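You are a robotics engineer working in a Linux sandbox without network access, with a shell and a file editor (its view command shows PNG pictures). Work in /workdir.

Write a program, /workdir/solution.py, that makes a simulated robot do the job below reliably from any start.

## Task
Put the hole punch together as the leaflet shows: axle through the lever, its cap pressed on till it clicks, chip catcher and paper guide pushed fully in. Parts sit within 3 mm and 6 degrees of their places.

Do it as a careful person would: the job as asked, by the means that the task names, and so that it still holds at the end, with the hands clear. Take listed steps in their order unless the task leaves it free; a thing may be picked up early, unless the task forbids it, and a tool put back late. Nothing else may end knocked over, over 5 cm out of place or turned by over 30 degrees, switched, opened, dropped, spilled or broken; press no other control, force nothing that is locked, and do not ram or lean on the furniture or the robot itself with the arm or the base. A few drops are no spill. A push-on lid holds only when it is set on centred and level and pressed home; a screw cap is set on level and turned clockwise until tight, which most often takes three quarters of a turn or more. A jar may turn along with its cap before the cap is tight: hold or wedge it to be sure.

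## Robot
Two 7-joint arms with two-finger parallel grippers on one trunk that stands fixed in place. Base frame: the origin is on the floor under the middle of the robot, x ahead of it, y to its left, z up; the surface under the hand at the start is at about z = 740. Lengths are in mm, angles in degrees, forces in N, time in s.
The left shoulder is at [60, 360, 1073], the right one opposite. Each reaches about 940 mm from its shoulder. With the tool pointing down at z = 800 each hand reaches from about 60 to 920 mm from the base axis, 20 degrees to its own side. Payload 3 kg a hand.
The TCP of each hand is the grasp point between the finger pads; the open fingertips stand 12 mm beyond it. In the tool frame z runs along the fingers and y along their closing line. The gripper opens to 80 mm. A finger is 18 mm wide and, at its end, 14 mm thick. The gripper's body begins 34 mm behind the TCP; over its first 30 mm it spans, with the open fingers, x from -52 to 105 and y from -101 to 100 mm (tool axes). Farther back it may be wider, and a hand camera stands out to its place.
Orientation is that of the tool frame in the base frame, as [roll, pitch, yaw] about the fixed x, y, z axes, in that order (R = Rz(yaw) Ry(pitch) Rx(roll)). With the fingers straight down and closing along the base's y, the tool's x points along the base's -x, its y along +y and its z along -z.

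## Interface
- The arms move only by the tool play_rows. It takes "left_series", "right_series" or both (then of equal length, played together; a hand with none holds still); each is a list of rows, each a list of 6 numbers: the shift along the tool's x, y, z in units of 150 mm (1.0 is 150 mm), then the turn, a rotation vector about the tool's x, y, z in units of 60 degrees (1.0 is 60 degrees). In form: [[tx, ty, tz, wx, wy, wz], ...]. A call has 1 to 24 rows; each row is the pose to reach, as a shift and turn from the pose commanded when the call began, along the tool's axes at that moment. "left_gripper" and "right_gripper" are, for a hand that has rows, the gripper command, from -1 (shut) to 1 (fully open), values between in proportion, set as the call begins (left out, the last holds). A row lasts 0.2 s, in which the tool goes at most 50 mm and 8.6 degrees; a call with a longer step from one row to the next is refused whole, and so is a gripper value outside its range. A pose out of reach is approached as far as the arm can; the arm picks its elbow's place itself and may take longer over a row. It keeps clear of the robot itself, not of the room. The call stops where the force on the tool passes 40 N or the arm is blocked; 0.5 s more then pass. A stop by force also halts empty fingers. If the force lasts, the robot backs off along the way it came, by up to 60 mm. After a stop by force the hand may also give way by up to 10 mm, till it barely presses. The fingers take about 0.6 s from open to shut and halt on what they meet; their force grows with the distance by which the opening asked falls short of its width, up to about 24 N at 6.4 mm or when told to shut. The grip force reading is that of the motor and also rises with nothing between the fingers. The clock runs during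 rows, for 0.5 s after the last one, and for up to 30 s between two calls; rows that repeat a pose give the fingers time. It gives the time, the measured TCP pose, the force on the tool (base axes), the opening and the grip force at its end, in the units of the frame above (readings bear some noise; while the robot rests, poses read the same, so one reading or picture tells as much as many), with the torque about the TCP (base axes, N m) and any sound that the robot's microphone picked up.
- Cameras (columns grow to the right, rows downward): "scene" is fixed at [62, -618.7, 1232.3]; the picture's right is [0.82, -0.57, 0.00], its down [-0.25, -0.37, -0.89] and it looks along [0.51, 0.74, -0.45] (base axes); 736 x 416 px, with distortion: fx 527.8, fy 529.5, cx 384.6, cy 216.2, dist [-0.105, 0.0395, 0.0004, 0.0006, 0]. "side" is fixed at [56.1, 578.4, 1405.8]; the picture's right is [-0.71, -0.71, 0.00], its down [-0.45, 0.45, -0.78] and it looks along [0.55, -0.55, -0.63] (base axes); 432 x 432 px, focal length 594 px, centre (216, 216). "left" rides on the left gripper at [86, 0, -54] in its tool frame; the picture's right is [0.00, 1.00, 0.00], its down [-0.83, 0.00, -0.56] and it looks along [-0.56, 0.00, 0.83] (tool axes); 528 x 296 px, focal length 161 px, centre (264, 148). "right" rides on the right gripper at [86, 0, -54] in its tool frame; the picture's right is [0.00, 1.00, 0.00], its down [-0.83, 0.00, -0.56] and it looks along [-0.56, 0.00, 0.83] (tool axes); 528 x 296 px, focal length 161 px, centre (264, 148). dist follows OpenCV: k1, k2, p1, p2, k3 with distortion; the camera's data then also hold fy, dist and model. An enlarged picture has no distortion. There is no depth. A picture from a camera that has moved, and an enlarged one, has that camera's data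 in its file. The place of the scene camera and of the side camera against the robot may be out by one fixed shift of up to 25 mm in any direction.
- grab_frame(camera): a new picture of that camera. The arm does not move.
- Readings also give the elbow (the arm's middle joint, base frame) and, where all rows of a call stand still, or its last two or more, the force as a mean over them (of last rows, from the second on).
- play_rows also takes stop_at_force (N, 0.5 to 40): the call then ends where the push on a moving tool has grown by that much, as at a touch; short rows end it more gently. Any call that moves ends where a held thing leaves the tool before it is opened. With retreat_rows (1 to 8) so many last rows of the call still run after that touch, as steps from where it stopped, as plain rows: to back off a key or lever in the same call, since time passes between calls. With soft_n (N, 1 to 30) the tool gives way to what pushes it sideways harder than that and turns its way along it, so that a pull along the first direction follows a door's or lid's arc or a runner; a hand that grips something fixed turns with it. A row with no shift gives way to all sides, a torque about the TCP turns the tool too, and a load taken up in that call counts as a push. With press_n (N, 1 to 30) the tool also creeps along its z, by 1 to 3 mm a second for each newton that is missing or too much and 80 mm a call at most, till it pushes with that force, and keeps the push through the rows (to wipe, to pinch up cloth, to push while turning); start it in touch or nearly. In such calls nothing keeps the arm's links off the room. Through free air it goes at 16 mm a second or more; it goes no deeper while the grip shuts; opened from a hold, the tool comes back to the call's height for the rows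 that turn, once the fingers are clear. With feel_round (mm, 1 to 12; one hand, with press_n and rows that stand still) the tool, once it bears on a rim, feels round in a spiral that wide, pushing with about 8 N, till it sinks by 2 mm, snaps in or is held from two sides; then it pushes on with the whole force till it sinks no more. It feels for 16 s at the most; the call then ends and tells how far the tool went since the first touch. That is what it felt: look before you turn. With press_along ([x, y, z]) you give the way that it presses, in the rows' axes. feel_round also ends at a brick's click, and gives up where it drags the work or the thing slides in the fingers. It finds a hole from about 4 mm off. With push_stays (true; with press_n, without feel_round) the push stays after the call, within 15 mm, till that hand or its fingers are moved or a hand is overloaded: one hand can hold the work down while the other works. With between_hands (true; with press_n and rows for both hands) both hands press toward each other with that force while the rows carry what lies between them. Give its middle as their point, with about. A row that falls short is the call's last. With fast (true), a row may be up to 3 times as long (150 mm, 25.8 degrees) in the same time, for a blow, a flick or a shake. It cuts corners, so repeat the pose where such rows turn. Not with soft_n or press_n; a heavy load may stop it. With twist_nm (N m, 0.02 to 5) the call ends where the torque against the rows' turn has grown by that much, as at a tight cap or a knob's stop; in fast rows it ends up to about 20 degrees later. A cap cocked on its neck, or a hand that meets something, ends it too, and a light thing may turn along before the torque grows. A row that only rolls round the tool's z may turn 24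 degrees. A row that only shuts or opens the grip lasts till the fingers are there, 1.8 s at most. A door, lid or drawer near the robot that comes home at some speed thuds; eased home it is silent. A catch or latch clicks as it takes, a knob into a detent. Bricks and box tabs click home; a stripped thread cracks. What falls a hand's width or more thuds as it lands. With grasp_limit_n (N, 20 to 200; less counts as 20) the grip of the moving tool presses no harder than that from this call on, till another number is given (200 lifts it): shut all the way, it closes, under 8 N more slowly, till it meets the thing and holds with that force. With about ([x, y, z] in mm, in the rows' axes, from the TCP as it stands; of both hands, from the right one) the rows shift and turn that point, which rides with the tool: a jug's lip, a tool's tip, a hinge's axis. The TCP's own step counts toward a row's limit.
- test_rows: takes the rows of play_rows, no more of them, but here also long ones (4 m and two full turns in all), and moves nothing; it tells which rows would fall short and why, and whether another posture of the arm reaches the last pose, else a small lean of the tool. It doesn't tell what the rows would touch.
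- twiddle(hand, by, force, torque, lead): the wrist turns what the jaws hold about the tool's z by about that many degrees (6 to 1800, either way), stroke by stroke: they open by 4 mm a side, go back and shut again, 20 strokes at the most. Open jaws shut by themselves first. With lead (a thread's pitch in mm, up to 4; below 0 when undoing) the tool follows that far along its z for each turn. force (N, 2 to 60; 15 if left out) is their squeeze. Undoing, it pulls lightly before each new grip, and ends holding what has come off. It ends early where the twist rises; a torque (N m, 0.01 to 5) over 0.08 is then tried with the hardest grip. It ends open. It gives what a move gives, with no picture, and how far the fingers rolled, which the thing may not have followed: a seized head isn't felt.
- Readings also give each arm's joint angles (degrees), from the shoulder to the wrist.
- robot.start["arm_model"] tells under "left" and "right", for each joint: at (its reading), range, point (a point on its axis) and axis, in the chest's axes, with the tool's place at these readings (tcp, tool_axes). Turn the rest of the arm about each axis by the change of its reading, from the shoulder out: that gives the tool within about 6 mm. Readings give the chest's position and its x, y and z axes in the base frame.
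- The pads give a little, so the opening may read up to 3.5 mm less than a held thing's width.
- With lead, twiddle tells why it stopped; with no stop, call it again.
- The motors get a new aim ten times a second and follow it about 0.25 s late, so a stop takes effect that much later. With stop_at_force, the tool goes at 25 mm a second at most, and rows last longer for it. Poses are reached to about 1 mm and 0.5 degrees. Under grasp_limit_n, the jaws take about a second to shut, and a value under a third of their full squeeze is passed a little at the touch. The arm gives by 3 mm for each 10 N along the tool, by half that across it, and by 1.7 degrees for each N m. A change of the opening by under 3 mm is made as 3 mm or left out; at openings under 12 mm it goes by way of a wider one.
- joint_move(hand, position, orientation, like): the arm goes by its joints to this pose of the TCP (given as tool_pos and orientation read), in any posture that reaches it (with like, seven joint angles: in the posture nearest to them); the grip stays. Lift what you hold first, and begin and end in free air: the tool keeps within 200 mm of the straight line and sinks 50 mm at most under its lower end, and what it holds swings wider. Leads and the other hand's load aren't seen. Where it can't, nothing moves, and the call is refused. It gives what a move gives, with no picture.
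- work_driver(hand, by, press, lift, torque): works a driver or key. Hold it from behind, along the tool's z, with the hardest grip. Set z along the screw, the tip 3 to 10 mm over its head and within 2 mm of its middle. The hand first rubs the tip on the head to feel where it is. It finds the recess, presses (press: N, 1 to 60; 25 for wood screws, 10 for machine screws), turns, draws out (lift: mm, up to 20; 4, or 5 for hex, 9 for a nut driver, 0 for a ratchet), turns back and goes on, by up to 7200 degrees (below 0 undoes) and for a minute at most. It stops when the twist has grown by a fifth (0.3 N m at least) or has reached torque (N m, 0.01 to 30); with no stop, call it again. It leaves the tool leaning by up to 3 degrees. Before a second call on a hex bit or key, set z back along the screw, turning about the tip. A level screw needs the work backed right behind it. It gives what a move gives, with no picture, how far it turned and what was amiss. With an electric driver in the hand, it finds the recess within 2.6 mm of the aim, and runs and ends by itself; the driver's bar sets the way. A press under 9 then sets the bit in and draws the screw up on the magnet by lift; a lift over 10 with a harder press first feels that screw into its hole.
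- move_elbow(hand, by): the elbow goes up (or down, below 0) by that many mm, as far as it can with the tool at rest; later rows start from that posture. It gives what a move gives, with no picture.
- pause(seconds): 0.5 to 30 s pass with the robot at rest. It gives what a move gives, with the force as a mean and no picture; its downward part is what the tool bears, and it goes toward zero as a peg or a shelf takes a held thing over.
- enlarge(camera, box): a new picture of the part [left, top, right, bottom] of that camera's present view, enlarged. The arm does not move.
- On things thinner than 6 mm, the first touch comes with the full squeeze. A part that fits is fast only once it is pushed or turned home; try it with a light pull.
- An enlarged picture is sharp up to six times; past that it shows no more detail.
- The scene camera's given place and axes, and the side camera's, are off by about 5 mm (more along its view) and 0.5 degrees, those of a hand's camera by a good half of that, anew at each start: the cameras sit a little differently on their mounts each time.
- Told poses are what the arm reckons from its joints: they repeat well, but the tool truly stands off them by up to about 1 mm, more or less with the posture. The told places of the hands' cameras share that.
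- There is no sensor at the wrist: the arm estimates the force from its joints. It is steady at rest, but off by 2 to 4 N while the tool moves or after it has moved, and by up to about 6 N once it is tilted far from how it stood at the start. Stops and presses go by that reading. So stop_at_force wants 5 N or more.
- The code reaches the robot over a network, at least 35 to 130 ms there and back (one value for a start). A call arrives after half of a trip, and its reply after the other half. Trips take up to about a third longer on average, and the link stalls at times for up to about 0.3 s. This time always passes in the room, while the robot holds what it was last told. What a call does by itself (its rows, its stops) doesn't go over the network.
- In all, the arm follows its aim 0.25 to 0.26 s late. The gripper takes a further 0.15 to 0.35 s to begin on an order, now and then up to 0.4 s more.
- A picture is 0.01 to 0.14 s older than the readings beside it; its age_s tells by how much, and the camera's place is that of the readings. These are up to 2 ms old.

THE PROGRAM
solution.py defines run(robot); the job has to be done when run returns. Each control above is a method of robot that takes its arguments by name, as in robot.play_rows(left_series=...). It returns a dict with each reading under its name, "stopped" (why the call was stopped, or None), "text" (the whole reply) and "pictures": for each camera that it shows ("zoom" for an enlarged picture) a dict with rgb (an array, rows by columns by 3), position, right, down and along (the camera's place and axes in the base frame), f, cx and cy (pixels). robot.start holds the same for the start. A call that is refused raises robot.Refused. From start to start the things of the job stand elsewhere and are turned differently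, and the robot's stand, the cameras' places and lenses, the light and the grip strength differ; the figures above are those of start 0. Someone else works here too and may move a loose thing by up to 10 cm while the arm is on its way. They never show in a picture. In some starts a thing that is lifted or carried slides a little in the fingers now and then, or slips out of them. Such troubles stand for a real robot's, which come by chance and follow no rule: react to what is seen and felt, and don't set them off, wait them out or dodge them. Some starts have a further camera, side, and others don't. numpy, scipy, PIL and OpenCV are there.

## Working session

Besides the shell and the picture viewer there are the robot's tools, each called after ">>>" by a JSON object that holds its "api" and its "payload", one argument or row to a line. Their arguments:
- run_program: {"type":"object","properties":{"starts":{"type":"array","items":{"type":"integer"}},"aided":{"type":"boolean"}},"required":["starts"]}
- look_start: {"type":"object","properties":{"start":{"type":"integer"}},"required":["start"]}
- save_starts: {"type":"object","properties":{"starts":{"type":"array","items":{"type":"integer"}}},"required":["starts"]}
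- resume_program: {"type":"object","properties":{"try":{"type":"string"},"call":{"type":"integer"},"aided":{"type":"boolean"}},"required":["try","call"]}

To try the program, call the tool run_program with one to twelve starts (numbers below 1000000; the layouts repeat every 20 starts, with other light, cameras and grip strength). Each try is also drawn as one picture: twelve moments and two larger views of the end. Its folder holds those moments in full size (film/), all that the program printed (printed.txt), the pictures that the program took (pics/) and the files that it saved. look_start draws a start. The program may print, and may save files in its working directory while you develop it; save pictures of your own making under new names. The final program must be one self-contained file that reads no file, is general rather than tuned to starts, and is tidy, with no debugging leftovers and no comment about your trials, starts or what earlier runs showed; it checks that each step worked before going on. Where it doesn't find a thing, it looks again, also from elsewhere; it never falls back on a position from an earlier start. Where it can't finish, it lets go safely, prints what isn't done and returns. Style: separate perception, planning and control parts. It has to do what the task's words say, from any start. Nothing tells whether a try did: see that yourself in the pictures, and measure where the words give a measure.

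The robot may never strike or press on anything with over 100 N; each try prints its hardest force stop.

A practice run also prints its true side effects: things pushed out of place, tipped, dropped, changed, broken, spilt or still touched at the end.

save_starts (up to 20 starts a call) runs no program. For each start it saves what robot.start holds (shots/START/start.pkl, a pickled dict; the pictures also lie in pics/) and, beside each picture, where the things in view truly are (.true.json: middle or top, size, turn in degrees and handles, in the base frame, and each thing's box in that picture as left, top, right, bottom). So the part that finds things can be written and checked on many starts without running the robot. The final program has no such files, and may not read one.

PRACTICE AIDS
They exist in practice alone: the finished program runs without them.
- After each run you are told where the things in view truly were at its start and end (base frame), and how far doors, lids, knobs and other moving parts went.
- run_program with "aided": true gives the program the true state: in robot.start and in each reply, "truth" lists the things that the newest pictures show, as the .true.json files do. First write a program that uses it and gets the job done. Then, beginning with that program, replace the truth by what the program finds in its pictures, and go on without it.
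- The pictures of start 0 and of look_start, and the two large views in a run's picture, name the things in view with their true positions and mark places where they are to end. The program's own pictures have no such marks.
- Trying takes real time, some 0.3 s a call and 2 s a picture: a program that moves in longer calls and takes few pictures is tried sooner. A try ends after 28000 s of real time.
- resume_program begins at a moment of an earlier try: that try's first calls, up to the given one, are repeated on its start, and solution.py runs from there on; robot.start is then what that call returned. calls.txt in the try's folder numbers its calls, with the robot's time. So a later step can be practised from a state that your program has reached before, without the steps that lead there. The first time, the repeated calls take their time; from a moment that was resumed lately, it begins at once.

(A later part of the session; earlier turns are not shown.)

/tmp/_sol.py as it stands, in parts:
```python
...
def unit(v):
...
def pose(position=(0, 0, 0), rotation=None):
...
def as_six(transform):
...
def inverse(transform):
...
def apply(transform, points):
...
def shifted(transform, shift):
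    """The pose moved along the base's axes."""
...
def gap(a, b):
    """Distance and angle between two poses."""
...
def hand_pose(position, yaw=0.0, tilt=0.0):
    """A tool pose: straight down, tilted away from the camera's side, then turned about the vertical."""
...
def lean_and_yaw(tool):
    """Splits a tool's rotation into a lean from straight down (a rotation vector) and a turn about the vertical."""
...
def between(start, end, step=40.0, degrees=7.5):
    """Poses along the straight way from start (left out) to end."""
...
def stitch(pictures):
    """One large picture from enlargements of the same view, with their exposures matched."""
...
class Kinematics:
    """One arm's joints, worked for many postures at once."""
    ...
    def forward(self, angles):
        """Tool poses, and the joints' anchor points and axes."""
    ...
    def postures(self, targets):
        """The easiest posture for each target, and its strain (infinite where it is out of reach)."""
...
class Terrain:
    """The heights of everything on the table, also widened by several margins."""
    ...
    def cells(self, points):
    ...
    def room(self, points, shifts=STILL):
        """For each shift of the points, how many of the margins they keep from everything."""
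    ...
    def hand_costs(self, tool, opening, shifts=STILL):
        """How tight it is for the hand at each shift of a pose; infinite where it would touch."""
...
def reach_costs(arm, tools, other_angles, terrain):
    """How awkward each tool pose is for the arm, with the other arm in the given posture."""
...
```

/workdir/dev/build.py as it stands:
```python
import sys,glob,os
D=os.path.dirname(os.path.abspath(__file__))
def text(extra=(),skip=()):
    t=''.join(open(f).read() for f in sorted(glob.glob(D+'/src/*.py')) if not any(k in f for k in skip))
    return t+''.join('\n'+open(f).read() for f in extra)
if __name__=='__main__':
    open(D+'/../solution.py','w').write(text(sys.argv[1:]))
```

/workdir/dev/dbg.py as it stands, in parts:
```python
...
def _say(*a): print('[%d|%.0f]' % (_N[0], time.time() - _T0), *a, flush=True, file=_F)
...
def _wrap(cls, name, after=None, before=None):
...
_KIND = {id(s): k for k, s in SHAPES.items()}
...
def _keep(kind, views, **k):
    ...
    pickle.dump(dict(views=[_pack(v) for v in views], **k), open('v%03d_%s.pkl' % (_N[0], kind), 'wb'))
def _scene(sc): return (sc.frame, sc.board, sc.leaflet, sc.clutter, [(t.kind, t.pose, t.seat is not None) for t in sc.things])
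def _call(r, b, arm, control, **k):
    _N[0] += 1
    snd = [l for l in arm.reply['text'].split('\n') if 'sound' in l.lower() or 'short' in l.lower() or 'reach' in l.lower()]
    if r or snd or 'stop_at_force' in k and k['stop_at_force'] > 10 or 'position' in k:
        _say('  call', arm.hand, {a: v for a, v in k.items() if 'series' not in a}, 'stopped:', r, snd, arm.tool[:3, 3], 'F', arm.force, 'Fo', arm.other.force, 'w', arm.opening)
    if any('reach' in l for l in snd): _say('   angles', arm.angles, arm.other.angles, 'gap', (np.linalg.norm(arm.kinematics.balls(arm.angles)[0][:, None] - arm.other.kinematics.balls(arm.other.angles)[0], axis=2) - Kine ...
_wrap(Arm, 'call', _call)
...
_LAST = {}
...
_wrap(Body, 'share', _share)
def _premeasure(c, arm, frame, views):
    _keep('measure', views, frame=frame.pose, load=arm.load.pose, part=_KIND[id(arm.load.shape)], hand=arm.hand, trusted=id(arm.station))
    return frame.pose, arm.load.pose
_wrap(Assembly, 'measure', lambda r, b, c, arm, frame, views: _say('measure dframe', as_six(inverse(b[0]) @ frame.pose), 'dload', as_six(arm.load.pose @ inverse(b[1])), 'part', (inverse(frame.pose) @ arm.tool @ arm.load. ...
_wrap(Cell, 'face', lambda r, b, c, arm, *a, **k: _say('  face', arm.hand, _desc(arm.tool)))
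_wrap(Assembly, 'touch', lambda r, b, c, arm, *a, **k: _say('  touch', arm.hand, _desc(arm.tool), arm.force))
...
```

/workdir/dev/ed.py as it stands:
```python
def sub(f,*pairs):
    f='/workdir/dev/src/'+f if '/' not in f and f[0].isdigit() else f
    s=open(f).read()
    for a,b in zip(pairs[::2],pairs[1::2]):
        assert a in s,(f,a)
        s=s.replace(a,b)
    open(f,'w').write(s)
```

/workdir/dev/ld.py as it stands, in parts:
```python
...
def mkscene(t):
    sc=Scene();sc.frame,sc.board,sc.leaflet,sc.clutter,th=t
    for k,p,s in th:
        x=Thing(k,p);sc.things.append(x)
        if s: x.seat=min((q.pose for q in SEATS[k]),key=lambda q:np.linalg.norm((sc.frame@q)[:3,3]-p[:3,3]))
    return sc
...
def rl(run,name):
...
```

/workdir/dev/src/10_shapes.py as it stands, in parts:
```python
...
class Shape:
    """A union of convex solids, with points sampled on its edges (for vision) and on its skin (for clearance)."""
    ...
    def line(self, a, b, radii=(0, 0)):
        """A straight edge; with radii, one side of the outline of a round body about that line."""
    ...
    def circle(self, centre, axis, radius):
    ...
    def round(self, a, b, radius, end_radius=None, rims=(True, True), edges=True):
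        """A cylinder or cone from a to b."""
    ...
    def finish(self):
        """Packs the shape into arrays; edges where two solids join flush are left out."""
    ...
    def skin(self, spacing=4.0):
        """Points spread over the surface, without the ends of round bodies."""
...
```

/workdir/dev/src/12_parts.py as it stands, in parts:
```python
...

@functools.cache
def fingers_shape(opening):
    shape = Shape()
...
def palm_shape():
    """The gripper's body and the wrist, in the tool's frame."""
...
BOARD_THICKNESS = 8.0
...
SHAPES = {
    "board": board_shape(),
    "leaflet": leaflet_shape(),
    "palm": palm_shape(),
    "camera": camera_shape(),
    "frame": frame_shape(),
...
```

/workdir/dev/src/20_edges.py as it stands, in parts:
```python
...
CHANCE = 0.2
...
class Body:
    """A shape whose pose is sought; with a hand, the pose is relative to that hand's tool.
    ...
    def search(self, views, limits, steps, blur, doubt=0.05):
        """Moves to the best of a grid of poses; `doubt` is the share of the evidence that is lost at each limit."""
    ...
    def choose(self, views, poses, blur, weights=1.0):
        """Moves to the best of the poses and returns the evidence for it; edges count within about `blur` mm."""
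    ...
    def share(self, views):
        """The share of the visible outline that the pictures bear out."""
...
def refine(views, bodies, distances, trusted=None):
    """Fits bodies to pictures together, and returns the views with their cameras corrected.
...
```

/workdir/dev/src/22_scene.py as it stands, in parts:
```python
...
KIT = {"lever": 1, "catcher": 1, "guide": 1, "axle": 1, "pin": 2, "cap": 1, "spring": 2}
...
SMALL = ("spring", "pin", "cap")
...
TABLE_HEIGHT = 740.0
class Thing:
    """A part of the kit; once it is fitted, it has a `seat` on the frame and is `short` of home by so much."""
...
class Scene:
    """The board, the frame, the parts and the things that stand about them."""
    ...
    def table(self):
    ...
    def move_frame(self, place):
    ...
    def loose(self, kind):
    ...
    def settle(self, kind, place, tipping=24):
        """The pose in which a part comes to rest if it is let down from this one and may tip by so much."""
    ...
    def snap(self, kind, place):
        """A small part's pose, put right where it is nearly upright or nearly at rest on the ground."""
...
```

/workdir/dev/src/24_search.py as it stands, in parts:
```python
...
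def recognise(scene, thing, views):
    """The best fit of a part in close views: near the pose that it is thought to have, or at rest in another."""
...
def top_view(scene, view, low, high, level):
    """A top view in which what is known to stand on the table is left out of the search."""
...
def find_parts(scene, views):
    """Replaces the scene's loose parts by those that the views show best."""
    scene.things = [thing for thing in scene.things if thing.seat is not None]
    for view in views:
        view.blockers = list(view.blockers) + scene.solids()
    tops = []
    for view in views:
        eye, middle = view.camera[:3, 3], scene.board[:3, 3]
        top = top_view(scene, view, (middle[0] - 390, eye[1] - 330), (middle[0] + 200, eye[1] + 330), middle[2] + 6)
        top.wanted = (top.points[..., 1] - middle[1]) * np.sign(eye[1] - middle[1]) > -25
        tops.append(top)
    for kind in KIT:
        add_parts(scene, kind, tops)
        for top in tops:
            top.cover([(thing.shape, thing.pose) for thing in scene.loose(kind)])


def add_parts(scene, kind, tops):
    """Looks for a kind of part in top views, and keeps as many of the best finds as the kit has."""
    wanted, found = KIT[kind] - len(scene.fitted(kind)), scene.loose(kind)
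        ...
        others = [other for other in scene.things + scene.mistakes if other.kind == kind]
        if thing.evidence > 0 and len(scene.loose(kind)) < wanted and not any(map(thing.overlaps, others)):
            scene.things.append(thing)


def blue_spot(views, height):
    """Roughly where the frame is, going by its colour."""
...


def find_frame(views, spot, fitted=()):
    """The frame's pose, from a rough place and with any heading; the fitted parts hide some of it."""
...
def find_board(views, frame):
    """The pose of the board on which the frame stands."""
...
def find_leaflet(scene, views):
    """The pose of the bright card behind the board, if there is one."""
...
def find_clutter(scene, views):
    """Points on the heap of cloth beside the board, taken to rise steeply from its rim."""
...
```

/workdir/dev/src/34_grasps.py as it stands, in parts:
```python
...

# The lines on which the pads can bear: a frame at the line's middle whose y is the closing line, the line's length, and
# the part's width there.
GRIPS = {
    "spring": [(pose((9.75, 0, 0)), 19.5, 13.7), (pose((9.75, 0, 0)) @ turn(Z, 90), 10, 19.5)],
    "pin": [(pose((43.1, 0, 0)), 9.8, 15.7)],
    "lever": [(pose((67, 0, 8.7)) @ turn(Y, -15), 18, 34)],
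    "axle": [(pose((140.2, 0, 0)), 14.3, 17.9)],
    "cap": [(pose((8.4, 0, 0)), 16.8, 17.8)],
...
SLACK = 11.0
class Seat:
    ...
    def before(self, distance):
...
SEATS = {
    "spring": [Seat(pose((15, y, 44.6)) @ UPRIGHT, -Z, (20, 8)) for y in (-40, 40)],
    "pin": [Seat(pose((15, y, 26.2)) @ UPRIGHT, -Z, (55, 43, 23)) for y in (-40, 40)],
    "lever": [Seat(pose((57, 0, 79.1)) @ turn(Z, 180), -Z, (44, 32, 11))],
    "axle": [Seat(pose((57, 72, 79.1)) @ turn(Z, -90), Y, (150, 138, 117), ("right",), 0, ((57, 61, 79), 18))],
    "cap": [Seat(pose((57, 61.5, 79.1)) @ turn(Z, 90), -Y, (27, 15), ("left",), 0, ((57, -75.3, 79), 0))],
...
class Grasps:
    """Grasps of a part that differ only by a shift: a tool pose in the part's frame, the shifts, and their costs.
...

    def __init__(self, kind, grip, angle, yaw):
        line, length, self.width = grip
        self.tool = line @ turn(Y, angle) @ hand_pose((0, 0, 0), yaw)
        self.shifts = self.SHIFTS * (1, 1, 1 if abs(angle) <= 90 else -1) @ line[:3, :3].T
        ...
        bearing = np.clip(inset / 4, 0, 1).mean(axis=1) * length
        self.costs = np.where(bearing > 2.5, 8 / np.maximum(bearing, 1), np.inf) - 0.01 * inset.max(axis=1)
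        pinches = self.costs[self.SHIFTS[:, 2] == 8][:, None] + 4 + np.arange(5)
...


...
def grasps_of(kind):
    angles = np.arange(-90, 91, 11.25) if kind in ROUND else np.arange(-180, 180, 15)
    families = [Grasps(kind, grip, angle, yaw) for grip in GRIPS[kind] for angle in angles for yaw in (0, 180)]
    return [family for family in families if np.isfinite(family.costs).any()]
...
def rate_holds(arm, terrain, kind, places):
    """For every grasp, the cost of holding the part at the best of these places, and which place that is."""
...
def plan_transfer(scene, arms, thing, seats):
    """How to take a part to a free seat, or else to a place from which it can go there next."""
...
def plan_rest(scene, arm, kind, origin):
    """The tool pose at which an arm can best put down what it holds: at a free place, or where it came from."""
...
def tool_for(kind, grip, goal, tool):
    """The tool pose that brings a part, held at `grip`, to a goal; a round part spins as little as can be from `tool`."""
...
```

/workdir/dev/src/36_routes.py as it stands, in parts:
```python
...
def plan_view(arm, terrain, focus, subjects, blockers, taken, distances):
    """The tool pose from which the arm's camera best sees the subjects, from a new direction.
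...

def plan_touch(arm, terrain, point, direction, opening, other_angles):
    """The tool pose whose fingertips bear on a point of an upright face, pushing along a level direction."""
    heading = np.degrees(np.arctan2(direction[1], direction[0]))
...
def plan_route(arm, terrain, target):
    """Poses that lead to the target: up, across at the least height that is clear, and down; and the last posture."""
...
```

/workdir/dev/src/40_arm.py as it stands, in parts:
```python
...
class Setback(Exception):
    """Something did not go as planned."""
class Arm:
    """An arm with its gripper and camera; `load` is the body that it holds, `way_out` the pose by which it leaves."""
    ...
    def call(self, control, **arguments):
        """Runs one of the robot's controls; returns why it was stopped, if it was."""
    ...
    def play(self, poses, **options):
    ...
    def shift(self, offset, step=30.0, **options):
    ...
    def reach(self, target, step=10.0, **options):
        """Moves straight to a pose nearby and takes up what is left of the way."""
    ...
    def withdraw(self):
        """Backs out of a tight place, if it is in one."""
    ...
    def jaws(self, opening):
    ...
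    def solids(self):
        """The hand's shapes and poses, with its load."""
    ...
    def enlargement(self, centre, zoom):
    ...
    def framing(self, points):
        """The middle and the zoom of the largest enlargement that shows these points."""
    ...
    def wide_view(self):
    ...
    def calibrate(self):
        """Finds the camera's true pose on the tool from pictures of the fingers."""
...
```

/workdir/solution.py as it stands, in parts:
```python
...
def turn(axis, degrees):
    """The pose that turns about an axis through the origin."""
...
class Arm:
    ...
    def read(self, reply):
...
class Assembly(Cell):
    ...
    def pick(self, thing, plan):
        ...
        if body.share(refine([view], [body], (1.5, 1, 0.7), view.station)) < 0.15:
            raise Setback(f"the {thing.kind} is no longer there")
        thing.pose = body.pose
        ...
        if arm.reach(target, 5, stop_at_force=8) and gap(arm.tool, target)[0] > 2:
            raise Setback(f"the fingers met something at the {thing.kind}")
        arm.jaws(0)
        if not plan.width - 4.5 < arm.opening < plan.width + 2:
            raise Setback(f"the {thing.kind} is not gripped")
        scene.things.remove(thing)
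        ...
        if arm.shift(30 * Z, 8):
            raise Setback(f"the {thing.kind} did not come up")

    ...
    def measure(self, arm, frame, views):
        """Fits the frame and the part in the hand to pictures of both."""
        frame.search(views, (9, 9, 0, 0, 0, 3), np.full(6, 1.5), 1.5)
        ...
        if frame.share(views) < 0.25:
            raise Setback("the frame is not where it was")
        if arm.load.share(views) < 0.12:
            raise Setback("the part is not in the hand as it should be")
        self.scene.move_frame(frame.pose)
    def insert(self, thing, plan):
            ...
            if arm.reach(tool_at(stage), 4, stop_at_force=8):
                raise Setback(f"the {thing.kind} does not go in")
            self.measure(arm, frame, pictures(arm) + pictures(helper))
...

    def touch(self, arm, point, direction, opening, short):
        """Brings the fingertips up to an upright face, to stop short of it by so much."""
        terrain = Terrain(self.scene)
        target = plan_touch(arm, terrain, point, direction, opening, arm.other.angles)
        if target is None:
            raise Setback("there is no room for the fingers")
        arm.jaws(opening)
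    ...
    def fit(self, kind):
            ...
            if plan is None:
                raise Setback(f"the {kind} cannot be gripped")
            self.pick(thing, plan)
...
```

```bash
cd /workdir/dev; cat > src/50_cell.py <<'E'


# ======================================================================================================================
# Control: both arms at the table
# ======================================================================================================================

def cube(centres, half):
    """The corners of a box round each of the points."""
    return (np.reshape(centres, (-1, 1, 3)) + half * np.array(list(itertools.product((-1, 1), repeat=3)))).reshape(-1, 3)


class Cell:
    """The two arms and what is known of the table; moves among the things and looks at them."""

    def __init__(self, robot):
        self.arms = left, right = Arm(robot, "left"), Arm(robot, "right")
        left.other, right.other = right, left
        self.scene = Scene()

    def travel(self, arm, target, terrain=None, tolerance=3):
        """Takes a hand to a pose, over whatever is in the way."""
        terrain = terrain or Terrain(self.scene)
        arm.withdraw()
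        poses, posture = plan_route(arm, terrain, target)
        if poses is None:
            self.park(arm, terrain)
            poses, posture = plan_route(arm, terrain, target)
        if poses is None:
            raise Setback("there is no clear way")
        self.follow(arm, poses)
        if max(gap(arm.tool, target)) > tolerance:
            above = shifted(target, max(1020 - target[2, 3], 0) * Z)
            arm.shift(max(1020 - arm.tool[2, 3], 0) * Z)
            angles = Rotation.from_matrix(above[:3, :3]).as_euler("xyz", degrees=True)
            arm.call(arm.robot.joint_move, hand=arm.hand, position=above[:3, 3].tolist(), orientation=angles.tolist(),
                     like=posture.tolist())
            self.follow(arm, between(arm.tool, target, 30))
        if max(gap(arm.tool, target)) > tolerance:
            raise Setback("the arm does not get there")

    @staticmethod
    def follow(arm, poses):
        arm.station = object()
        stopped = arm.play(poses + poses[-1:] * 2)
        if stopped:
            raise Setback(f"a move was stopped: {stopped}")

    def park(self, arm, terrain=None):
        arm.withdraw()
        if gap(arm.tool, arm.home)[0] > 10:
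            poses, _ = plan_route(arm, terrain or Terrain(self.scene), arm.home)
            if poses is None:
                above = shifted(arm.tool, max(1000 - arm.tool[2, 3], 0) * Z)
                poses = between(arm.tool, above, 30) + between(above, arm.home)
            self.follow(arm, poses)

    def nearer_arm(self, point):
        """The arm on the point's side, with the other one out of its way."""
        arm = self.arms[0 if point[1] > 0.6 * self.scene.board[1, 3] else 1]
        self.park(arm.other)
        return arm

    def picture(self, arm, points):
        return arm.view(arm.enlargement(*arm.framing(points)), self.scene.solids())

    def face(self, arm, focus, subjects, taken=(), distance=190):
        """Brings a camera to where it sees the subjects well, at the distance or farther off."""
        terrain, other = Terrain(self.scene), arm.other
        _, joints, _ = other.kinematics.forward(other.angles[None])
        forearm = Shape()
        forearm.round(joints[0, 3], joints[0, 4], 65, edges=False)
        blockers = self.scene.solids() + other.solids() + [(SHAPES["camera"], other.tool), (forearm.finish(), np.eye(4))]
        eyes = [view.camera[:3, 3] for view in taken]
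        tool = plan_view(arm, terrain, focus, subjects, blockers, eyes, distance + np.array([0, 55, 120]))
        if tool is None:
            raise Setback("there is no place to look from")
        self.travel(arm, tool, terrain, 40)

    def two_views(self, arm, focus, subjects, zone, distance):
        views = []
        for _ in range(2):
            self.face(arm, focus, subjects, views, distance)
            views.append(self.picture(arm, zone))
        return views

    def get_bearings(self):
        """Calibrates the cameras and finds the frame roughly."""
        for arm in self.arms:
            arm.shift(max(1100 - arm.tool[2, 3], 0) * Z)
            self.follow(arm, between(arm.tool, hand_pose((560, arm.side * 260, 1130), 0, -21)))
            arm.calibrate()
        for x in (560, 400, 700):
            for arm in self.arms:
                self.follow(arm, between(arm.tool, hand_pose((x, arm.side * 260, 1130), 0, -21)))
            spot = blue_spot([arm.wide_view() for arm in self.arms], TABLE_HEIGHT + BOARD_THICKNESS)
            if spot is not None:
                return spot
        raise Setback("the frame is not to be seen")

    def survey(self):
        """Finds the frame and all loose parts from above, and the first time also what stands about them."""
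        scene, first = self.scene, self.scene.board is None
        centre = self.get_bearings() - 50 * X if first else scene.board[:3, 3] - 20 * X
        for arm in sorted(self.arms, key=lambda arm: arm.side * (arm.tool[1, 3] - centre[1])):
            target = hand_pose(centre + (0, arm.side * 170, 380), 0, -21)
            if first:
                self.follow(arm, between(arm.tool, target))
            else:
                self.travel(arm, target, tolerance=20)
            arm.jaws(80)
        wides = [arm.wide_view() for arm in self.arms]
        views = [arm.view(stitch([arm.enlargement((u, v), 4) for v in (37, 100, 163) for u in (204, 324)])) for arm in self.arms]
        spot = blue_spot(wides, centre[2])
        frame = None if spot is None else find_frame(views, spot, [thing for thing in scene.things if thing.seat])
        if frame is None:
            raise Setback("the frame is not to be seen")
        if first:
            scene.board = find_board(views, frame)
            scene.leaflet, scene.clutter = find_leaflet(scene, wides), find_clutter(scene, wides)
        scene.move_frame(frame)
        find_parts(scene, views)

    def search_at(self, spot, kind):
        """Looks for a kind of part round a spot, from close by."""
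        arm = self.nearer_arm(spot)
        try:
            self.face(arm, spot, [(SHAPES["patch"], pose(spot), np.inf)], distance=250)
        except Setback:
            return
        view = self.picture(arm, cube(spot, (100, 100, 5)))
        add_parts(self.scene, kind, [top_view(self.scene, view, spot - 150, spot + 150, spot[2] + 6)], 0.3)

    def inspect(self, thing):
        """Looks at a loose part from two sides; tells whether it is there, and corrects its pose."""
        zone = cube(apply(thing.pose, thing.shape.corners), 10)
        subjects = [(thing.shape, thing.pose, np.inf)]
        views = self.two_views(self.nearer_arm(thing.middle), thing.middle, subjects, zone, 155 + thing.shape.extent)
        found = recognise(self.scene, thing, views)
        thing.pose, thing.share = self.scene.snap(thing.kind, found.pose), found.share
        return found.share > 0.3

    def locate(self, kind):
        """A loose part of this kind, seen from close by; looks farther afield until there is one."""
        scene = self.scene
        looks = [self.survey] + [functools.partial(self.search_at, spot, kind) for spot in hiding_places(scene)]
        for look in looks + [scene.mistakes.clear]:
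            while scene.loose(kind):
                thing = scene.loose(kind)[0]
                if self.inspect(thing):
                    return thing
                scene.things.remove(thing)
                scene.mistakes.append(thing)
            look()
        raise Setback(f"no {kind} is to be found")
E
cat > src/60_job.py <<'E'


# ======================================================================================================================
# The job
# ======================================================================================================================

STEPS = ("spring", "pin", "lever", "axle", "cap", "catcher", "guide")
IN_HAND = (2, 0.3, 2, 1, 5, 1)
ON_BOARD = (3, 3, 1.2, 0.15, 0.15, 1)
PUSH = 26.0
SETBACKS = 14


class Assembly(Cell):
    """Picks the parts up and fits them. `frame` is the frame as the last close pictures showed it."""

    def __init__(self, robot):
        super().__init__(robot)
        self.frame = self.carried = None

    # ---- Taking and leaving

    def pick(self, thing, plan):
        arm, scene = plan.arm, self.scene
        self.park(arm.other)
        target = plan.origin @ plan.grasp
        up = unit(Z - target[:3, 1] * target[2, 1])
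        arm.jaws(plan.width + SLACK + 1)
        self.travel(arm, shifted(target, 35 * up))
        view = self.picture(arm, cube(apply(thing.pose, thing.shape.corners), 6))
        body = Body(thing.shape, plan.origin, (1.5, 1.5, 0.05, 0.2, 0.2, 2))
        body.search([view], (5, 5, 0, 0, 0, 0), np.ones(6), 1, 0.2)
        if body.share(refine([view], [body], (1.5, 1, 0.7), view.station)) < 0.15:
            raise Setback(f"the {thing.kind} is no longer there")
        thing.pose = body.pose
        target = body.pose @ plan.grasp
        arm.line(shifted(target, 20 * up))
        if arm.reach(target, 5, stop_at_force=8) and gap(arm.tool, target)[0] > 2.5:
            raise Setback(f"the fingers met something at the {thing.kind}")
        grip = inverse(shifted(target, (arm.tool - target)[:3, 3])) @ body.pose
        grip[1, 3] = inverse(plan.grasp)[1, 3]
        arm.jaws(0)
        if not plan.width - 4.5 < arm.opening < plan.width + 2:
            arm.jaws(plan.width + SLACK)
            raise Setback(f"the {thing.kind} is not gripped")
        scene.things.remove(thing)
        scene.mistakes.clear()
        arm.load, self.carried = Body(thing.shape, grip, IN_HAND, arm.hand), (thing, plan)
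        if arm.shift(30 * Z, 8):
            raise Setback(f"the {thing.kind} did not come up")

    def let_go(self):
        thing, plan = self.carried
        arm = plan.arm
        thing.pose = arm.tool @ arm.load.pose
        self.scene.things.append(thing)
        self.carried = arm.load = arm.way_out = None
        arm.jaws(plan.width + SLACK - 2)
        arm.shift(40 * Z, 10)

    def put_down(self, target):
        arm = self.carried[1].arm
        self.travel(arm, shifted(target, 20 * Z))
        arm.line(shifted(target, 0.3 * Z), 3, stop_at_force=6)
        self.let_go()

    # ---- Fitting

    def track_frame(self, views, trusted):
        """Fits the frame to close pictures, and returns them with their cameras corrected."""
        self.frame = Body(SHAPES["frame"], self.scene.frame, ON_BOARD)
        self.frame.search(views, (14, 14, 0, 0, 0, 4.5), np.full(6, 1.5), 1.5)
        views = refine(views, [self.frame], (3, 2, 1.2), trusted)
        if self.frame.share(views) < 0.22:
            raise Setback("the frame is not where it was")
        self.scene.move_frame(self.frame.pose)
        return views

    def measure(self, arm, views):
        """Fits the frame and the part in the hand to pictures of both."""
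        views = self.track_frame(views, arm.station)
        load, expected = arm.load, arm.load.pose
        swing = 80 / max(np.linalg.norm(apply(expected, load.shape.corners), axis=1).max(), 20)
        for slip, least in ((1, 0.22), (2.5, 0.14)):
            load.pose = expected
            load.search(views, slip * np.array([6, 0, 6, 0, 12, 0]), (1.2, 1, 1.2, 1, swing, 1), 1.2, 0.05 / load.shape.trust ** 0.6)
            if load.share(refine(views, [self.frame, load], (2, 1.5, 1, 0.7, 0.5), arm.station)) > least:
                return
        load.pose = expected
        raise Setback("the part is not in the hand as it should be")

    def tool_at(self, distance, like=None):
        """The tool pose that holds the carried part at a distance from home."""
        thing, plan = self.carried
        goal = self.frame.pose @ plan.seat.before(distance)
        return tool_for(thing.kind, plan.arm.load.pose, goal, plan.arm.tool if like is None else like)

    def line_up(self):
        """Takes the carried part into the mouth of its seat, stage by stage, with both cameras on it."""
        thing, plan = self.carried
        arm, helper, seat = plan.arm, plan.arm.other, plan.seat
        self.frame = Body(SHAPES["frame"], self.scene.frame, ON_BOARD)
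        focus = (self.frame.pose @ seat.before(seat.stages[1]))[:3, 3]

        def pictures(camera):
            held = apply(arm.tool @ arm.load.pose, thing.shape.corners)
            long = thing.kind not in SMALL
            zones = [np.vstack([held, cube(focus, 50 if long else 32)])] + [cube(focus, 25)] * (long and camera is helper)
            return [self.picture(camera, zone) for zone in zones]

        self.travel(arm, self.tool_at(seat.stages[0], plan.goal @ plan.grasp))
        views = pictures(arm)
        for _ in range(2):
            subjects = [(self.frame.shape, self.frame.pose, 40), (thing.shape, arm.tool @ arm.load.pose, 70)]
            self.face(helper, focus, subjects, views)
            views += pictures(helper)
        self.measure(arm, views)
        last = self.tool_at(plan.short)
        if gap(arm.load.pose, inverse(plan.grasp))[1] > 8 and np.isinf(Terrain(self.scene).hand_costs(last, plan.width + 6)[0]):
            raise Setback(f"the {thing.kind} has slid in the fingers")
        for stage, nearer in zip(seat.stages, seat.stages[1:]):
            arm.reach(self.tool_at(stage))
            arm.way_out = self.tool_at(seat.stages[0])
            if arm.reach(self.tool_at(nearer), 4, stop_at_force=8):
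                raise Setback(f"the {thing.kind} does not go in")
            self.measure(arm, pictures(arm) + pictures(helper))
        arm.reach(self.tool_at(seat.stages[-1]))

    def insert(self):
        """Takes the carried part to its seat and lets it go there."""
        thing, plan = self.carried
        arm, seat = plan.arm, plan.seat
        self.line_up()
        if seat.brace:
            self.brace(arm.other, seat)
            if plan.short:
                arm.line(self.tool_at(plan.short), 5, stop_at_force=15)
            else:
                self.push(arm, self.tool_at(0), seat)
        else:
            arm.line(self.tool_at(0.5), 2.5, stop_at_force=7)
        self.let_go()
        thing.seat, thing.short = seat, plan.short
        self.scene.move_frame(self.frame.pose)

    def touch(self, arm, point, direction, opening, short):
        """Brings the fingertips to a distance from where they would bear on an upright face, and returns that pose."""
        target = plan_touch(arm, Terrain(self.scene), point, direction, opening, arm.other.angles, short)
        if target is None:
            raise Setback("there is no room for the fingers")
        arm.withdraw()
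        arm.jaws(opening)
        self.travel(arm, shifted(target, -(short + 10) * direction))
        arm.way_out = arm.tool
        arm.reach(shifted(target, -short * direction), 3, stop_at_force=8)
        return target

    def brace(self, arm, seat):
        point, opening = seat.brace
        self.touch(arm, apply(self.frame.pose, point), -self.frame.pose[:3, :3] @ seat.way, opening, 0.5)

    def push(self, arm, home, seat):
        """Pushes toward the tool pose at which a part is home, and on until it is firmly held."""
        way = self.frame.pose[:3, :3] @ seat.way
        if not arm.line(shifted(home, -6 * way), 5, stop_at_force=PUSH - 6):
            arm.line(shifted(home, 16 * way), 1, stop_at_force=PUSH)

    def press_home(self, thing):
        """Pushes a part that sticks out of the frame with the fingertips, while the other hand holds against it."""
        seat = thing.seat
        arm = next(arm for arm in self.arms if arm.hand in seat.hands)
        end = apply(self.frame.pose @ seat.pose, GRIPS[thing.kind][0][0][:3, 3] * (0, 1, 1) + thing.shape.corners[:, 0].max() * X)
        self.park(arm)
        self.brace(arm.other, seat)
        self.push(arm, self.touch(arm, end, self.frame.pose[:3, :3] @ seat.way, 0, thing.short + 3), seat)
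        thing.short = 0.0
        for hand in (arm, arm.other):
            hand.withdraw()

    def examine(self, thing):
        """Looks whether a fitted part is on its seat and how far from home; if it is not, it counts as loose."""
        scene, seat = self.scene, thing.seat
        mouth = (scene.frame @ seat.before(seat.stages[1]))[:3, 3]
        end = apply(thing.pose, GRIPS[thing.kind][0][0][:3, 3])
        subjects = [(thing.shape, thing.pose, 70), (SHAPES["frame"], scene.frame, 70)]
        arm = self.nearer_arm(end)
        views = self.two_views(arm, (mouth + end) / 2, subjects, np.vstack([cube(mouth, 40), cube(end, 25)]), 190)
        for view in views:
            view.blockers = [(shape, place) for shape, place in view.blockers if place is not thing.pose or not seat.brace]
        views = self.track_frame(views, views[0].station)
        for view in views:
            view.blockers = arm.solids() * 0 + scene.solids([thing])
        body = Body(thing.shape, self.frame.pose @ seat.pose, (1, 1, 1, 1.5, 1.5, 1.5))
        depths = np.arange(-6, max(seat.stages[-1], thing.short + 10), 1.0)
        body.choose(views, np.array([self.frame.pose @ seat.before(depth) for depth in depths]), 1.2,
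                    np.exp(-0.2 * np.minimum(np.abs(depths - thing.short) / 5, 1)))
        thing.share = body.share(refine(views, [body], (2, 1.5, 1, 0.7), views[0].station))
        offset = apply(inverse(self.frame.pose) @ body.pose, thing.shape.middle) - apply(seat.pose, thing.shape.middle)
        thing.short, thing.pose = -offset @ seat.way, body.pose
        aside = np.linalg.norm(offset + thing.short * seat.way)
        if thing.share < 0.22 or aside > 3 or (abs(thing.short) > 2.8 and not seat.brace):
            thing.seat = None
            raise Setback(f"the {thing.kind} is not on its seat")

    def secure(self, thing):
        """Checks a fitted part, and presses it home if it is to be pushed and is not."""
        for _ in range(3):
            self.examine(thing)
            if thing.short < 1.8 or not thing.seat.brace:
                return
            self.press_home(thing)
        raise Setback(f"the {thing.kind} does not go home")

    def fit(self, kind):
        """Takes a part one leg of its way: to its seat, or to a place where it can be gripped better."""
        thing = self.locate(kind)
        seats = [seat for seat in SEATS[kind] if not any(other.seat is seat for other in self.scene.things)]
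        plan = plan_transfer(self.scene, self.arms, thing, seats)
        if plan is None:
            raise Setback(f"the {kind} cannot be gripped")
        self.pick(thing, plan)
        if plan.seat:
            self.insert()
            self.secure(thing)
        else:
            self.put_down(plan.goal @ plan.grasp)

    # ---- The whole job

    def clear_hands(self):
        """Puts down what is carried and takes both hands away."""
        if self.carried:
            thing, plan = self.carried
            if plan.arm.opening < plan.width - 5:
                self.carried = plan.arm.load = None
            plan.arm.withdraw()
            self.park(plan.arm.other)
            if self.carried:
                self.put_down(plan_rest(self.scene, plan.arm, thing.kind, plan.origin))
        for arm in sorted(self.arms, key=lambda arm: -arm.tool[2, 3]):
            self.park(arm)

    def missing(self):
        return [kind for kind in STEPS for _ in range(KIT[kind] - len(self.scene.fitted(kind)))]

    def work(self):
        """Takes stock, checks the parts that nothing holds in yet, and fits the rest."""
        if self.scene.board is not None:
            self.clear_hands()
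        self.survey()
        fitted = [thing for thing in self.scene.things if thing.seat]
        for thing in fitted[-2:]:
            self.secure(thing)
        for _ in range(3 * len(self.missing())):
            if self.missing():
                self.fit(self.missing()[0])
        self.clear_hands()


def run(robot):
    assembly = Assembly(robot)
    for _ in range(SETBACKS):
        try:
            assembly.work()
        except Setback as setback:
            print(f"Setback: {setback}.")
        else:
            if not assembly.missing():
                return
    print("Not done:", ", ".join(assembly.missing()))
E
cat > /tmp/e2.py <<'E'
import sys;sys.path.insert(0,'/workdir/dev')
from ed import sub
sub('12_parts.py','''@functools.cache
def fingers_shape''','''def patch_shape():
    """A piece of the ground, for planning views of it."""
    shape = Shape(8.0)
    for radius in (12, 28):
        shape.circle((0, 0, 3), Z, radius)
    return shape.finish()


@functools.cache
def fingers_shape''','''    "palm": palm_shape(),''','''    "patch": patch_shape(),
    "palm": palm_shape(),''')
sub('24_search.py','def add_parts(scene, kind, tops):','def add_parts(scene, kind, tops, least_share=CHANCE):',
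'if thing.evidence > 0 and len(scene.loose(kind)) < wanted','if thing.share > least_share and len(scene.loose(kind)) < wanted',
'''def blue_spot(''','''def hiding_places(scene):
    """Spots to search when a part is not seen from above: round the frame, on it, and then all over the table."""
    near = apply(scene.frame, [(110, 25, 0), (110, -25, 0), (-25, 10, 21), (-25, -10, 21), (20, 95, 0), (20, -95, 0)])
    far = apply(scene.board, [(x, y, 0) for x in (-110, 70, -290) for y in (0, -180, 180, -360, 360)])
    return np.vstack([near, far])


def blue_spot(''')
sub('36_routes.py','''def plan_touch(arm, terrain, point, direction, opening, other_angles):
    """The tool pose whose fingertips bear on a point of an upright face, pushing along a level direction."""''',
'''def plan_touch(arm, terrain, point, direction, opening, other_angles):
    """The tool pose whose fingertips bear on a point of an upright face, pushing along a level direction."""''')
sub('60_job.py','''    def touch(self, arm, point, direction, opening, short):
        """Brings the fingertips to a distance from where they would bear on an upright face, and returns that pose."""
        target = plan_touch(arm, Terrain(self.scene), point, direction, opening, arm.other.angles, short)
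''','''    def touch(self, arm, point, direction, opening, short, without=()):
        """Brings the fingertips to a distance from where they would bear on an upright face, and returns that pose."""
        target = plan_touch(arm, Terrain(self.scene, without), point, direction, opening, arm.other.angles)
''','0, thing.short + 3), seat)','0, thing.short + 3, [thing]), seat)',
'''        for view in views:
            view.blockers = [(shape, place) for shape, place in view.blockers if place is not thing.pose or not seat.brace]
        views = self.track_frame(views, views[0].station)
        for view in views:
            view.blockers = arm.solids() * 0 + scene.solids([thing])
''','''        views = self.track_frame(views, views[0].station)
''','''        self.scene.move_frame(self.frame.pose)
        return views
''','''        before = [place for _, place in self.scene.solids()]
        self.scene.move_frame(self.frame.pose)
        for view in views:
            view.blockers = [item for item in view.blockers if not any(item[1] is old for old in before)] + self.scene.solids()
        return views
''')
sub('dbg.py',"[(t.kind, t.pose, t.seat is not None) for t in sc.things])","[(t.kind, t.pose, t.seat is not None) for t in sc.things])",
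"""    if any('reach' in l for l in snd)""","""    if k.get('stop_at_force', 0) > 22 and 'TEXT' not in _LAST: _LAST['TEXT'] = 1; _say(arm.reply['text'], list(arm.reply))
    if any('reach' in l for l in snd)""",
"""def _premeasure(c, arm, frame, views):
    _keep('measure', views, frame=frame.pose, load=arm.load.pose, part=_KIND[id(arm.load.shape)], hand=arm.hand, trusted=id(arm.station))
    return frame.pose, arm.load.pose
_wrap(Assembly, 'measure', lambda r, b, c, arm, frame, views: _say('measure dframe', as_six(inverse(b[0]) @ frame.pose), 'dload', as_six(arm.load.pose @ inverse(b[1])), 'part', (inverse(frame.pose) @ arm.tool @ arm.load.pose)[:3, [3, 0]].T.ravel()), _premeasure)
""","""def _premeasure(c, arm, views):
    _keep('measure', views, frame=c.frame.pose, load=arm.load.pose, part=_KIND[id(arm.load.shape)], hand=arm.hand, trusted=id(arm.station), scene=_scene(c.scene))
    return c.frame.pose, arm.load.pose
_wrap(Assembly, 'measure', lambda r, b, c, arm, views: _say('measure dframe', as_six(inverse(b[0]) @ c.frame.pose), 'dload', as_six(arm.load.pose @ inverse(b[1])), 'part', (inverse(c.frame.pose) @ arm.tool @ arm.load.pose)[:3, [3, 0]].T.ravel()), _premeasure)
_wrap(Cell, 'two_views', lambda r, b, c, *a: _LAST.update(two=r))
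_examine0 = Assembly.examine
def _examine(c, t):
    seat, sc, p = t.seat, _scene(c.scene), t.pose
    try: _examine0(c, t)
    finally:
        _say('examine', t.kind, 'short %.1f share %.2f' % (t.short, t.share), as_six(inverse(c.frame.pose @ seat.pose) @ t.pose))
        _keep('examine', _LAST['two'], part=t.kind, before=p, after=t.pose, frame=c.frame.pose, scene=sc, seat=seat.pose)
Assembly.examine = _examine
def _searched(r, b, c, spot, kind):
    _say('search_at', spot, [(t.middle, round(t.share, 2), round(t.evidence)) for t in c.scene.loose(kind)])
_wrap(Cell, 'search_at', _searched)
SETBACKS = 4
""",
"if r or snd or 'stop_at_force' in k","r = r and r[:70]\n    if r or snd or 'stop_at_force' in k")
E
python3 /tmp/e2.py; cat > t11.py <<'E'
from ld import *
import time,sys
class A:
    def __init__(s,st,h):
        s.hand=h;s.side=1 if h=='left' else -1;s.kinematics=Kinematics(st,h);s.load=None;s.opening=30
        s.tool=hand_pose((430,s.side*440,1100),-s.side*25,-15);s.parked=s.angles=s.kinematics.postures(s.tool[None])[0][0]
def desc(T):
    l,y=lean_and_yaw(T);z=T[:3,2];return 'lean%2.0f@%4.0f yaw%4.0f cam%s'%(np.linalg.norm(l),np.degrees(np.arctan2(z[1],z[0])),y,'low' if T[2,0]<-.01 else 'high')
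def mkarms(s):
    st=pickle.load(open(f'../shots/{s%20}/start.pkl','rb'));arms=[A(st,'left'),A(st,'right')];arms[0].other,arms[1].other=arms[1],arms[0];return arms
def load(s):
    sc=Scene();sc.frame,sc.board,sc.leaflet,sc.clutter,th=pickle.load(open(f'scene{s}.pkl','rb'));sc.things=[Thing(*t) for t in th]
    return sc,mkarms(s)
def legs(sc,arms,th):
    kind=th.kind;seats=[q for q in SEATS[kind] if not any(q is t.seat for t in sc.fitted(kind))]
    th.pose=sc.snap(kind,th.pose)
    for leg in range(3):
        t0=time.time();p=plan_transfer(sc,arms,th,seats)
        if p is None: print(kind,'NO PLAN',th.middle-sc.frame[:3,3],th.pose[:3,0]);break
        print('%-7s %-5s %.1f'%(kind,p.arm.hand,p.cost),np.round(th.middle-sc.frame[:3,3]),'ax%.1f'%th.pose[2,0],'|',desc(p.origin@p.grasp),'|',desc(p.goal@p.grasp),'| g',p.grasp[:3,3],'short %d'%p.short if p.seat else 'STAGE %s'%np.round(p.goal[:3,3]),'%.0fs'%(time.time()-t0))
        th.pose=p.goal
        if p.seat: break
    th.seat=(p.seat if p and p.seat else seats[0]);sc.move_frame(sc.frame)
if __name__=='__main__':
  for s in map(int,sys.argv[1:]):
    sc,arms=load(s);print('==',s,sc.frame[:3,3])
    for kind in 'spring spring pin pin lever axle cap catcher guide'.split():
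        if sc.loose(kind): legs(sc,arms,sc.loose(kind)[0])
E
cat > t15.py <<'E'
from t11 import *
scn,kind,p=rl(sys.argv[1],sys.argv[2]);sc=mkscene(scn)
th=min(sc.loose(kind),key=lambda t:np.abs(t.pose-p).sum());legs(sc,mkarms(int(sys.argv[1].split('start')[1])),th)
E
sed -i 's/if s: x.seat=min((q.pose for q in SEATS\[k\]),key=lambda q:np.linalg.norm((sc.frame@q)/if s: x.seat=min(SEATS[k],key=lambda q:np.linalg.norm((sc.frame@q.pose)/' ld.py
export OMP_NUM_THREADS=1 OPENBLAS_NUM_THREADS=1; python3 t15.py 012_start11 p119 & python3 t11.py 23 > /tmp/a.txt; wait; cat /tmp/a.txt
```

```text
pin     left  7.0 [-173.  134.   -2.] ax0.1 | lean 4@  84 yaw -96 camhigh | lean 3@  90 yaw -90 camhigh | g [47.1  0.  13. ] STAGE [399. -60. 742.] 5s
pin     left  1.8 [-231.  -70.   -2.] ax0.1 | lean48@  90 yaw -90 camhigh | lean34@ -36 yaw -36 camlow | g [47.1  0.   7. ] short 0 1s
== 23 [729.49 -15.03 747.85]
spring  left  0.6 [-137.   88.    9.] ax1.0 | lean11@ 126 yaw -54 camhigh | lean11@ -18 yaw 162 camhigh | g [17.75  0.    0.  ] short 0 4s
spring  left  2.6 [-172.   30.   -1.] ax0.0 | lean23@  -3 yaw  -3 camlow | lean68@  18 yaw-162 camhigh | g [3.75 0.   9.  ] short 0 3s
pin     right 7.0 [-192. -235.   -2.] ax0.1 | lean 4@ 134 yaw 134 camlow | lean 3@  90 yaw  90 camlow | g [47.1  0.  13. ] STAGE [499. -61. 742.] 5s
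pin     left  1.8 [-230.  -70.   -2.] ax0.1 | lean48@  90 yaw -90 camhigh | lean34@ -18 yaw -18 camlow | g [49.1  0.   7. ] short 0 1s
pin     left  2.5 [-170.  167.    2.] ax-0.1 | lean26@  10 yaw  10 camlow | lean68@  36 yaw-144 camhigh | g [45.1  0.   8. ] short 0 1s
lever NO PLAN [  2.42 209.72  10.38] [-0.61 -0.77 -0.19]
axle    right 1.3 [  75. -176.   18.] ax0.0 | lean11@  89 yaw  89 camlow | lean11@  90 yaw  90 camlow | g [148.2   0.    7. ] short 0 0s
cap     right 0.6 [ -51. -254.   14.] ax0.0 | lean 1@  -0 yaw  -0 camlow | lean 0@  90 yaw  90 camhigh | g [8.4 0.  8. ] STAGE [509.  66. 749.] 7s
cap     left  0.9 [-220.   90.    1.] ax0.0 | lean 0@ -90 yaw -90 camhigh | lean 0@ -90 yaw -90 camhigh | g [12.4  0.   5. ] short 0 0s
catcher right 1.3 [ -11. -361.    5.] ax-0.0 | lean 2@-179 yaw 154 camlow | lean 0@  90 yaw  90 camhigh | g [123.   0.  16.] short 45 0s
guide   left  2.5 [-178.  266.    6.] ax0.0 | lean15@-113 yaw  68 camhigh | lean15@ -90 yaw  90 camhigh | g [135.4   0.   22. ] short 0 0s
```

```bash
cd /workdir/dev; cat > /tmp/t.py <<'E'
import sys;sys.path.insert(0,'/workdir/dev')
from t11 import *
sc,arms=load(23);th=sc.loose('lever')[0];print(as_six(th.pose),th.middle);p=sc.settle('lever',th.pose);print(as_six(p));
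S=pickle.load(open('survey.pkl','rb'));print([q for q in S[23]['truth'] if 'lever'==q['name'][-5:]])
th.pose=p;print(th.middle)
ter=Terrain(sc,[th])
for a in arms:
    c,w=rate_holds(a,ter,'lever',[th.pose]);fam=grasps_of('lever');c=c+np.array([f.costs for f in fam])
    print(a.hand,[(round(float(c[i].min()),1),desc(th.pose@fam[i].tool)) for i in range(len(fam)) if np.isfinite(c[i].min())])
    c,w=rate_holds(a,ter,'lever',[sc.frame@SEATS['lever'][0].pose]);c=c+np.array([f.costs for f in fam])
    print(a.hand,[(round(float(c[i].min()),1),i) for i in range(len(fam)) if np.isfinite(c[i].min())])
legs(sc,arms,th)
E
python3 /tmp/t.py
```

```text
[ 771.65  244.88  760.86   12.81    5.62 -127.85] [731.91 194.69 758.23]
[ 771.65  244.88  762.53   12.81    5.62 -127.85]
[{'name': 'punch lever', 'centre': [733.0, 195.0, 760.0], 'size': [108.0, 153.0, 45.0], 'yaw': -38.0, 'tilt': 11, 'foot_top_z': [723.0, 797.0]}]
[731.91 194.69 759.91]
left [(2.2, 'lean19@-127 yaw-128 camlow'), (2.2, 'lean19@-127 yaw  52 camhigh')]
left [(1.7, 13), (1.7, 14), (0.5, 15), (0.5, 16), (0.5, 17), (0.5, 18), (1.4, 19), (0.6, 20), (1.9, 21)]
right []
right [(0.6, 13), (0.6, 14), (0.5, 15), (0.5, 16), (0.5, 17), (0.5, 18), (1.4, 19), (0.6, 20), (1.9, 21)]
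lever   left  2.3 [  2. 210.  12.] ax-0.2 | lean19@-127 yaw  52 camhigh | lean20@ -45 yaw 135 camhigh | g [60.55  0.   17.32] STAGE [395. -21. 754.] 1s
lever   left  0.5 [-290.  -51.    5.] ax-0.2 | lean10@ 135 yaw -45 camhigh | lean 0@ 180 yaw 180 camhigh | g [67.9   0.   13.08] short 0 0s
```

```bash
cd /workdir/dev; cat >> /tmp/t.py <<'E'
fam=grasps_of('lever')
for i in range(13,22):
    t=th.pose@shifted(fam[i].tool,(2,0,6));f=apply(t,fingers_shape(45).skin(5.0));P=apply(t,ter.PALM)
    bad=P[P[:,2]-4<ter.widened[ter.cells(P)][:,1]]
    print(i,desc(t),reach_costs(arms[0],t[None],arms[1].parked,ter),ter.room(f-1.2*Z),ter.room(P-4*Z),bad.mean(0) if len(bad) else '')
im=cv2.applyColorMap(np.clip((ter.heights-735)*2,0,255).astype(np.uint8),cv2.COLORMAP_JET)
for q in apply(th.pose,th.shape.skin(7.)): im[ter.cells(q)]=255
t=th.pose@shifted(fam[17].tool,(2,0,6))
for q in apply(t,ter.PALM): im[ter.cells(q)]=0
cv2.imwrite('/tmp/m.png',im[::-1,::-1][100:800,150:1100])
E
python3 /tmp/t.py | tail -9
```

```text
13 lean15@ 180 yaw 180 camlow [0.64] [4] [4] 
14 lean15@ 180 yaw  -0 camhigh [0.66] [4] [4] 
15 lean 0@ 180 yaw 180 camhigh [0.] [4] [4] 
16 lean 0@  -0 yaw  -0 camhigh [0.] [4] [4] 
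17 lean15@  -0 yaw 180 camhigh [0.04] [4] [4] 
18 lean15@  -0 yaw  -0 camlow [0.04] [4] [4] 
19 lean30@  -0 yaw 180 camhigh [0.2] [4] [4] 
20 lean30@  -0 yaw  -0 camlow [0.2] [4] [4] 
21 lean45@  -0 yaw  -0 camlow [0.66] [4] [4] 
```

View /tmp/m.png

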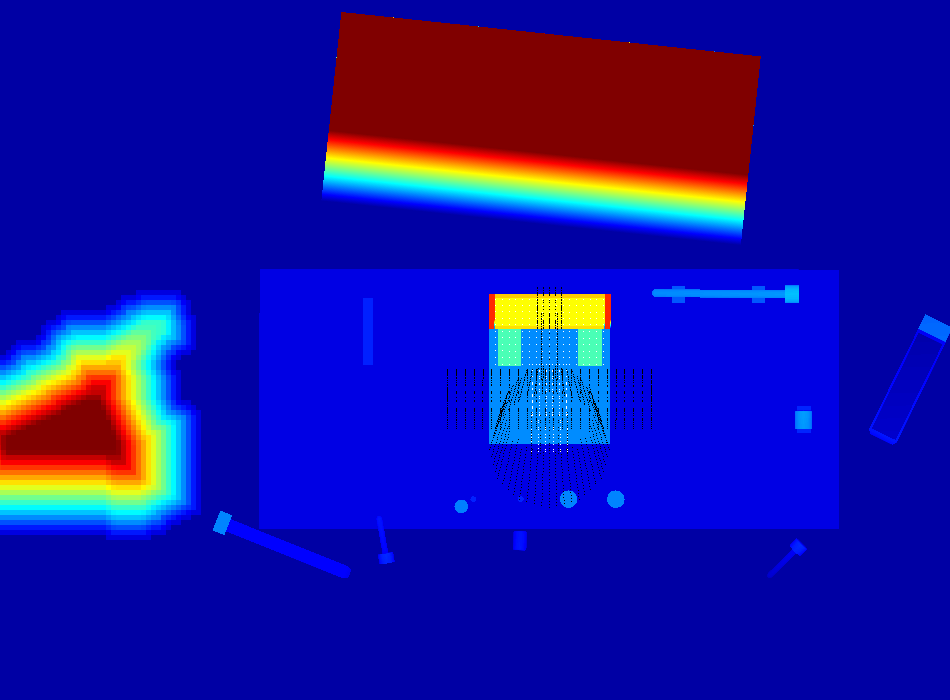

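```bash
cd /workdir/dev; sed -i '/^legs(sc/d' /tmp/t.py; python3 /tmp/t.py | tail -9
```

```text
13 lean 4@-122 yaw-128 camlow [0.] [0] [4] 
14 lean 4@-122 yaw  52 camhigh [0.] [0] [4] 
15 lean11@  50 yaw-128 camhigh [0.03] [0] [4] 
16 lean11@  50 yaw  52 camlow [0.03] [0] [4] 
17 lean26@  51 yaw-128 camhigh [0.19] [0] [4] 
18 lean26@  51 yaw  52 camlow [0.2] [0] [4] 
19 lean41@  51 yaw-128 camhigh [0.46] [0] [4] 
20 lean41@  51 yaw  52 camlow [0.72] [0] [0] [658.88 102.27 740.7 ]
21 lean56@  51 yaw  52 camlow [1.39] [0] [0] [660.92 104.67 726.28]
```

```bash
cd /workdir/dev; cat > /tmp/e3.py <<'E'
import sys;sys.path.insert(0,'/workdir/dev')
from ed import sub
sub('34_grasps.py','''# The lines on which the pads can bear: a frame at the line's middle whose y is the closing line, the line's length, and
# the part's width there.''','''# The lines on which the pads can bear, the best first: a frame at the line's middle whose y is the closing line, the
# line's length, and the part's width there.''',
'''    "lever": [(pose((67, 0, 8.7)) @ turn(Y, -15), 18, 34)],''',
'''    "lever": [(pose((x, 0, z)) @ turn(Y, -15), 18, width) for x, z, width in ((67, 8.7, 34), (82, 12.6, 34), (116, 22.4, 36.6))],''',
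'''    def __init__(self, kind, grip, angle, yaw):
        line, length, self.width = grip
''','''    def __init__(self, kind, rank, angle, yaw):
        line, length, self.width = GRIPS[kind][rank]
''','np.inf) - 0.01 * inset.max(axis=1)','np.inf) - 0.01 * inset.max(axis=1) + 0.6 * rank',
'''[Grasps(kind, grip, angle, yaw) for grip in GRIPS[kind] for''','''[Grasps(kind, rank, angle, yaw) for rank in range(len(GRIPS[kind])) for''')
E
python3 /tmp/e3.py; export OMP_NUM_THREADS=1 OPENBLAS_NUM_THREADS=1; python3 t11.py 23 | grep lever; python3 build.py dbg.py; python3 -c "
import ast;ast.parse(open('/workdir/solution.py').read())"
```

```text
lever   right 1.7 [  2. 210.  10.] ax-0.2 | lean11@  50 yaw  52 camlow | lean 0@  -0 yaw  -0 camhigh | g [115.22   0.    25.3 ] short 0 1s
```

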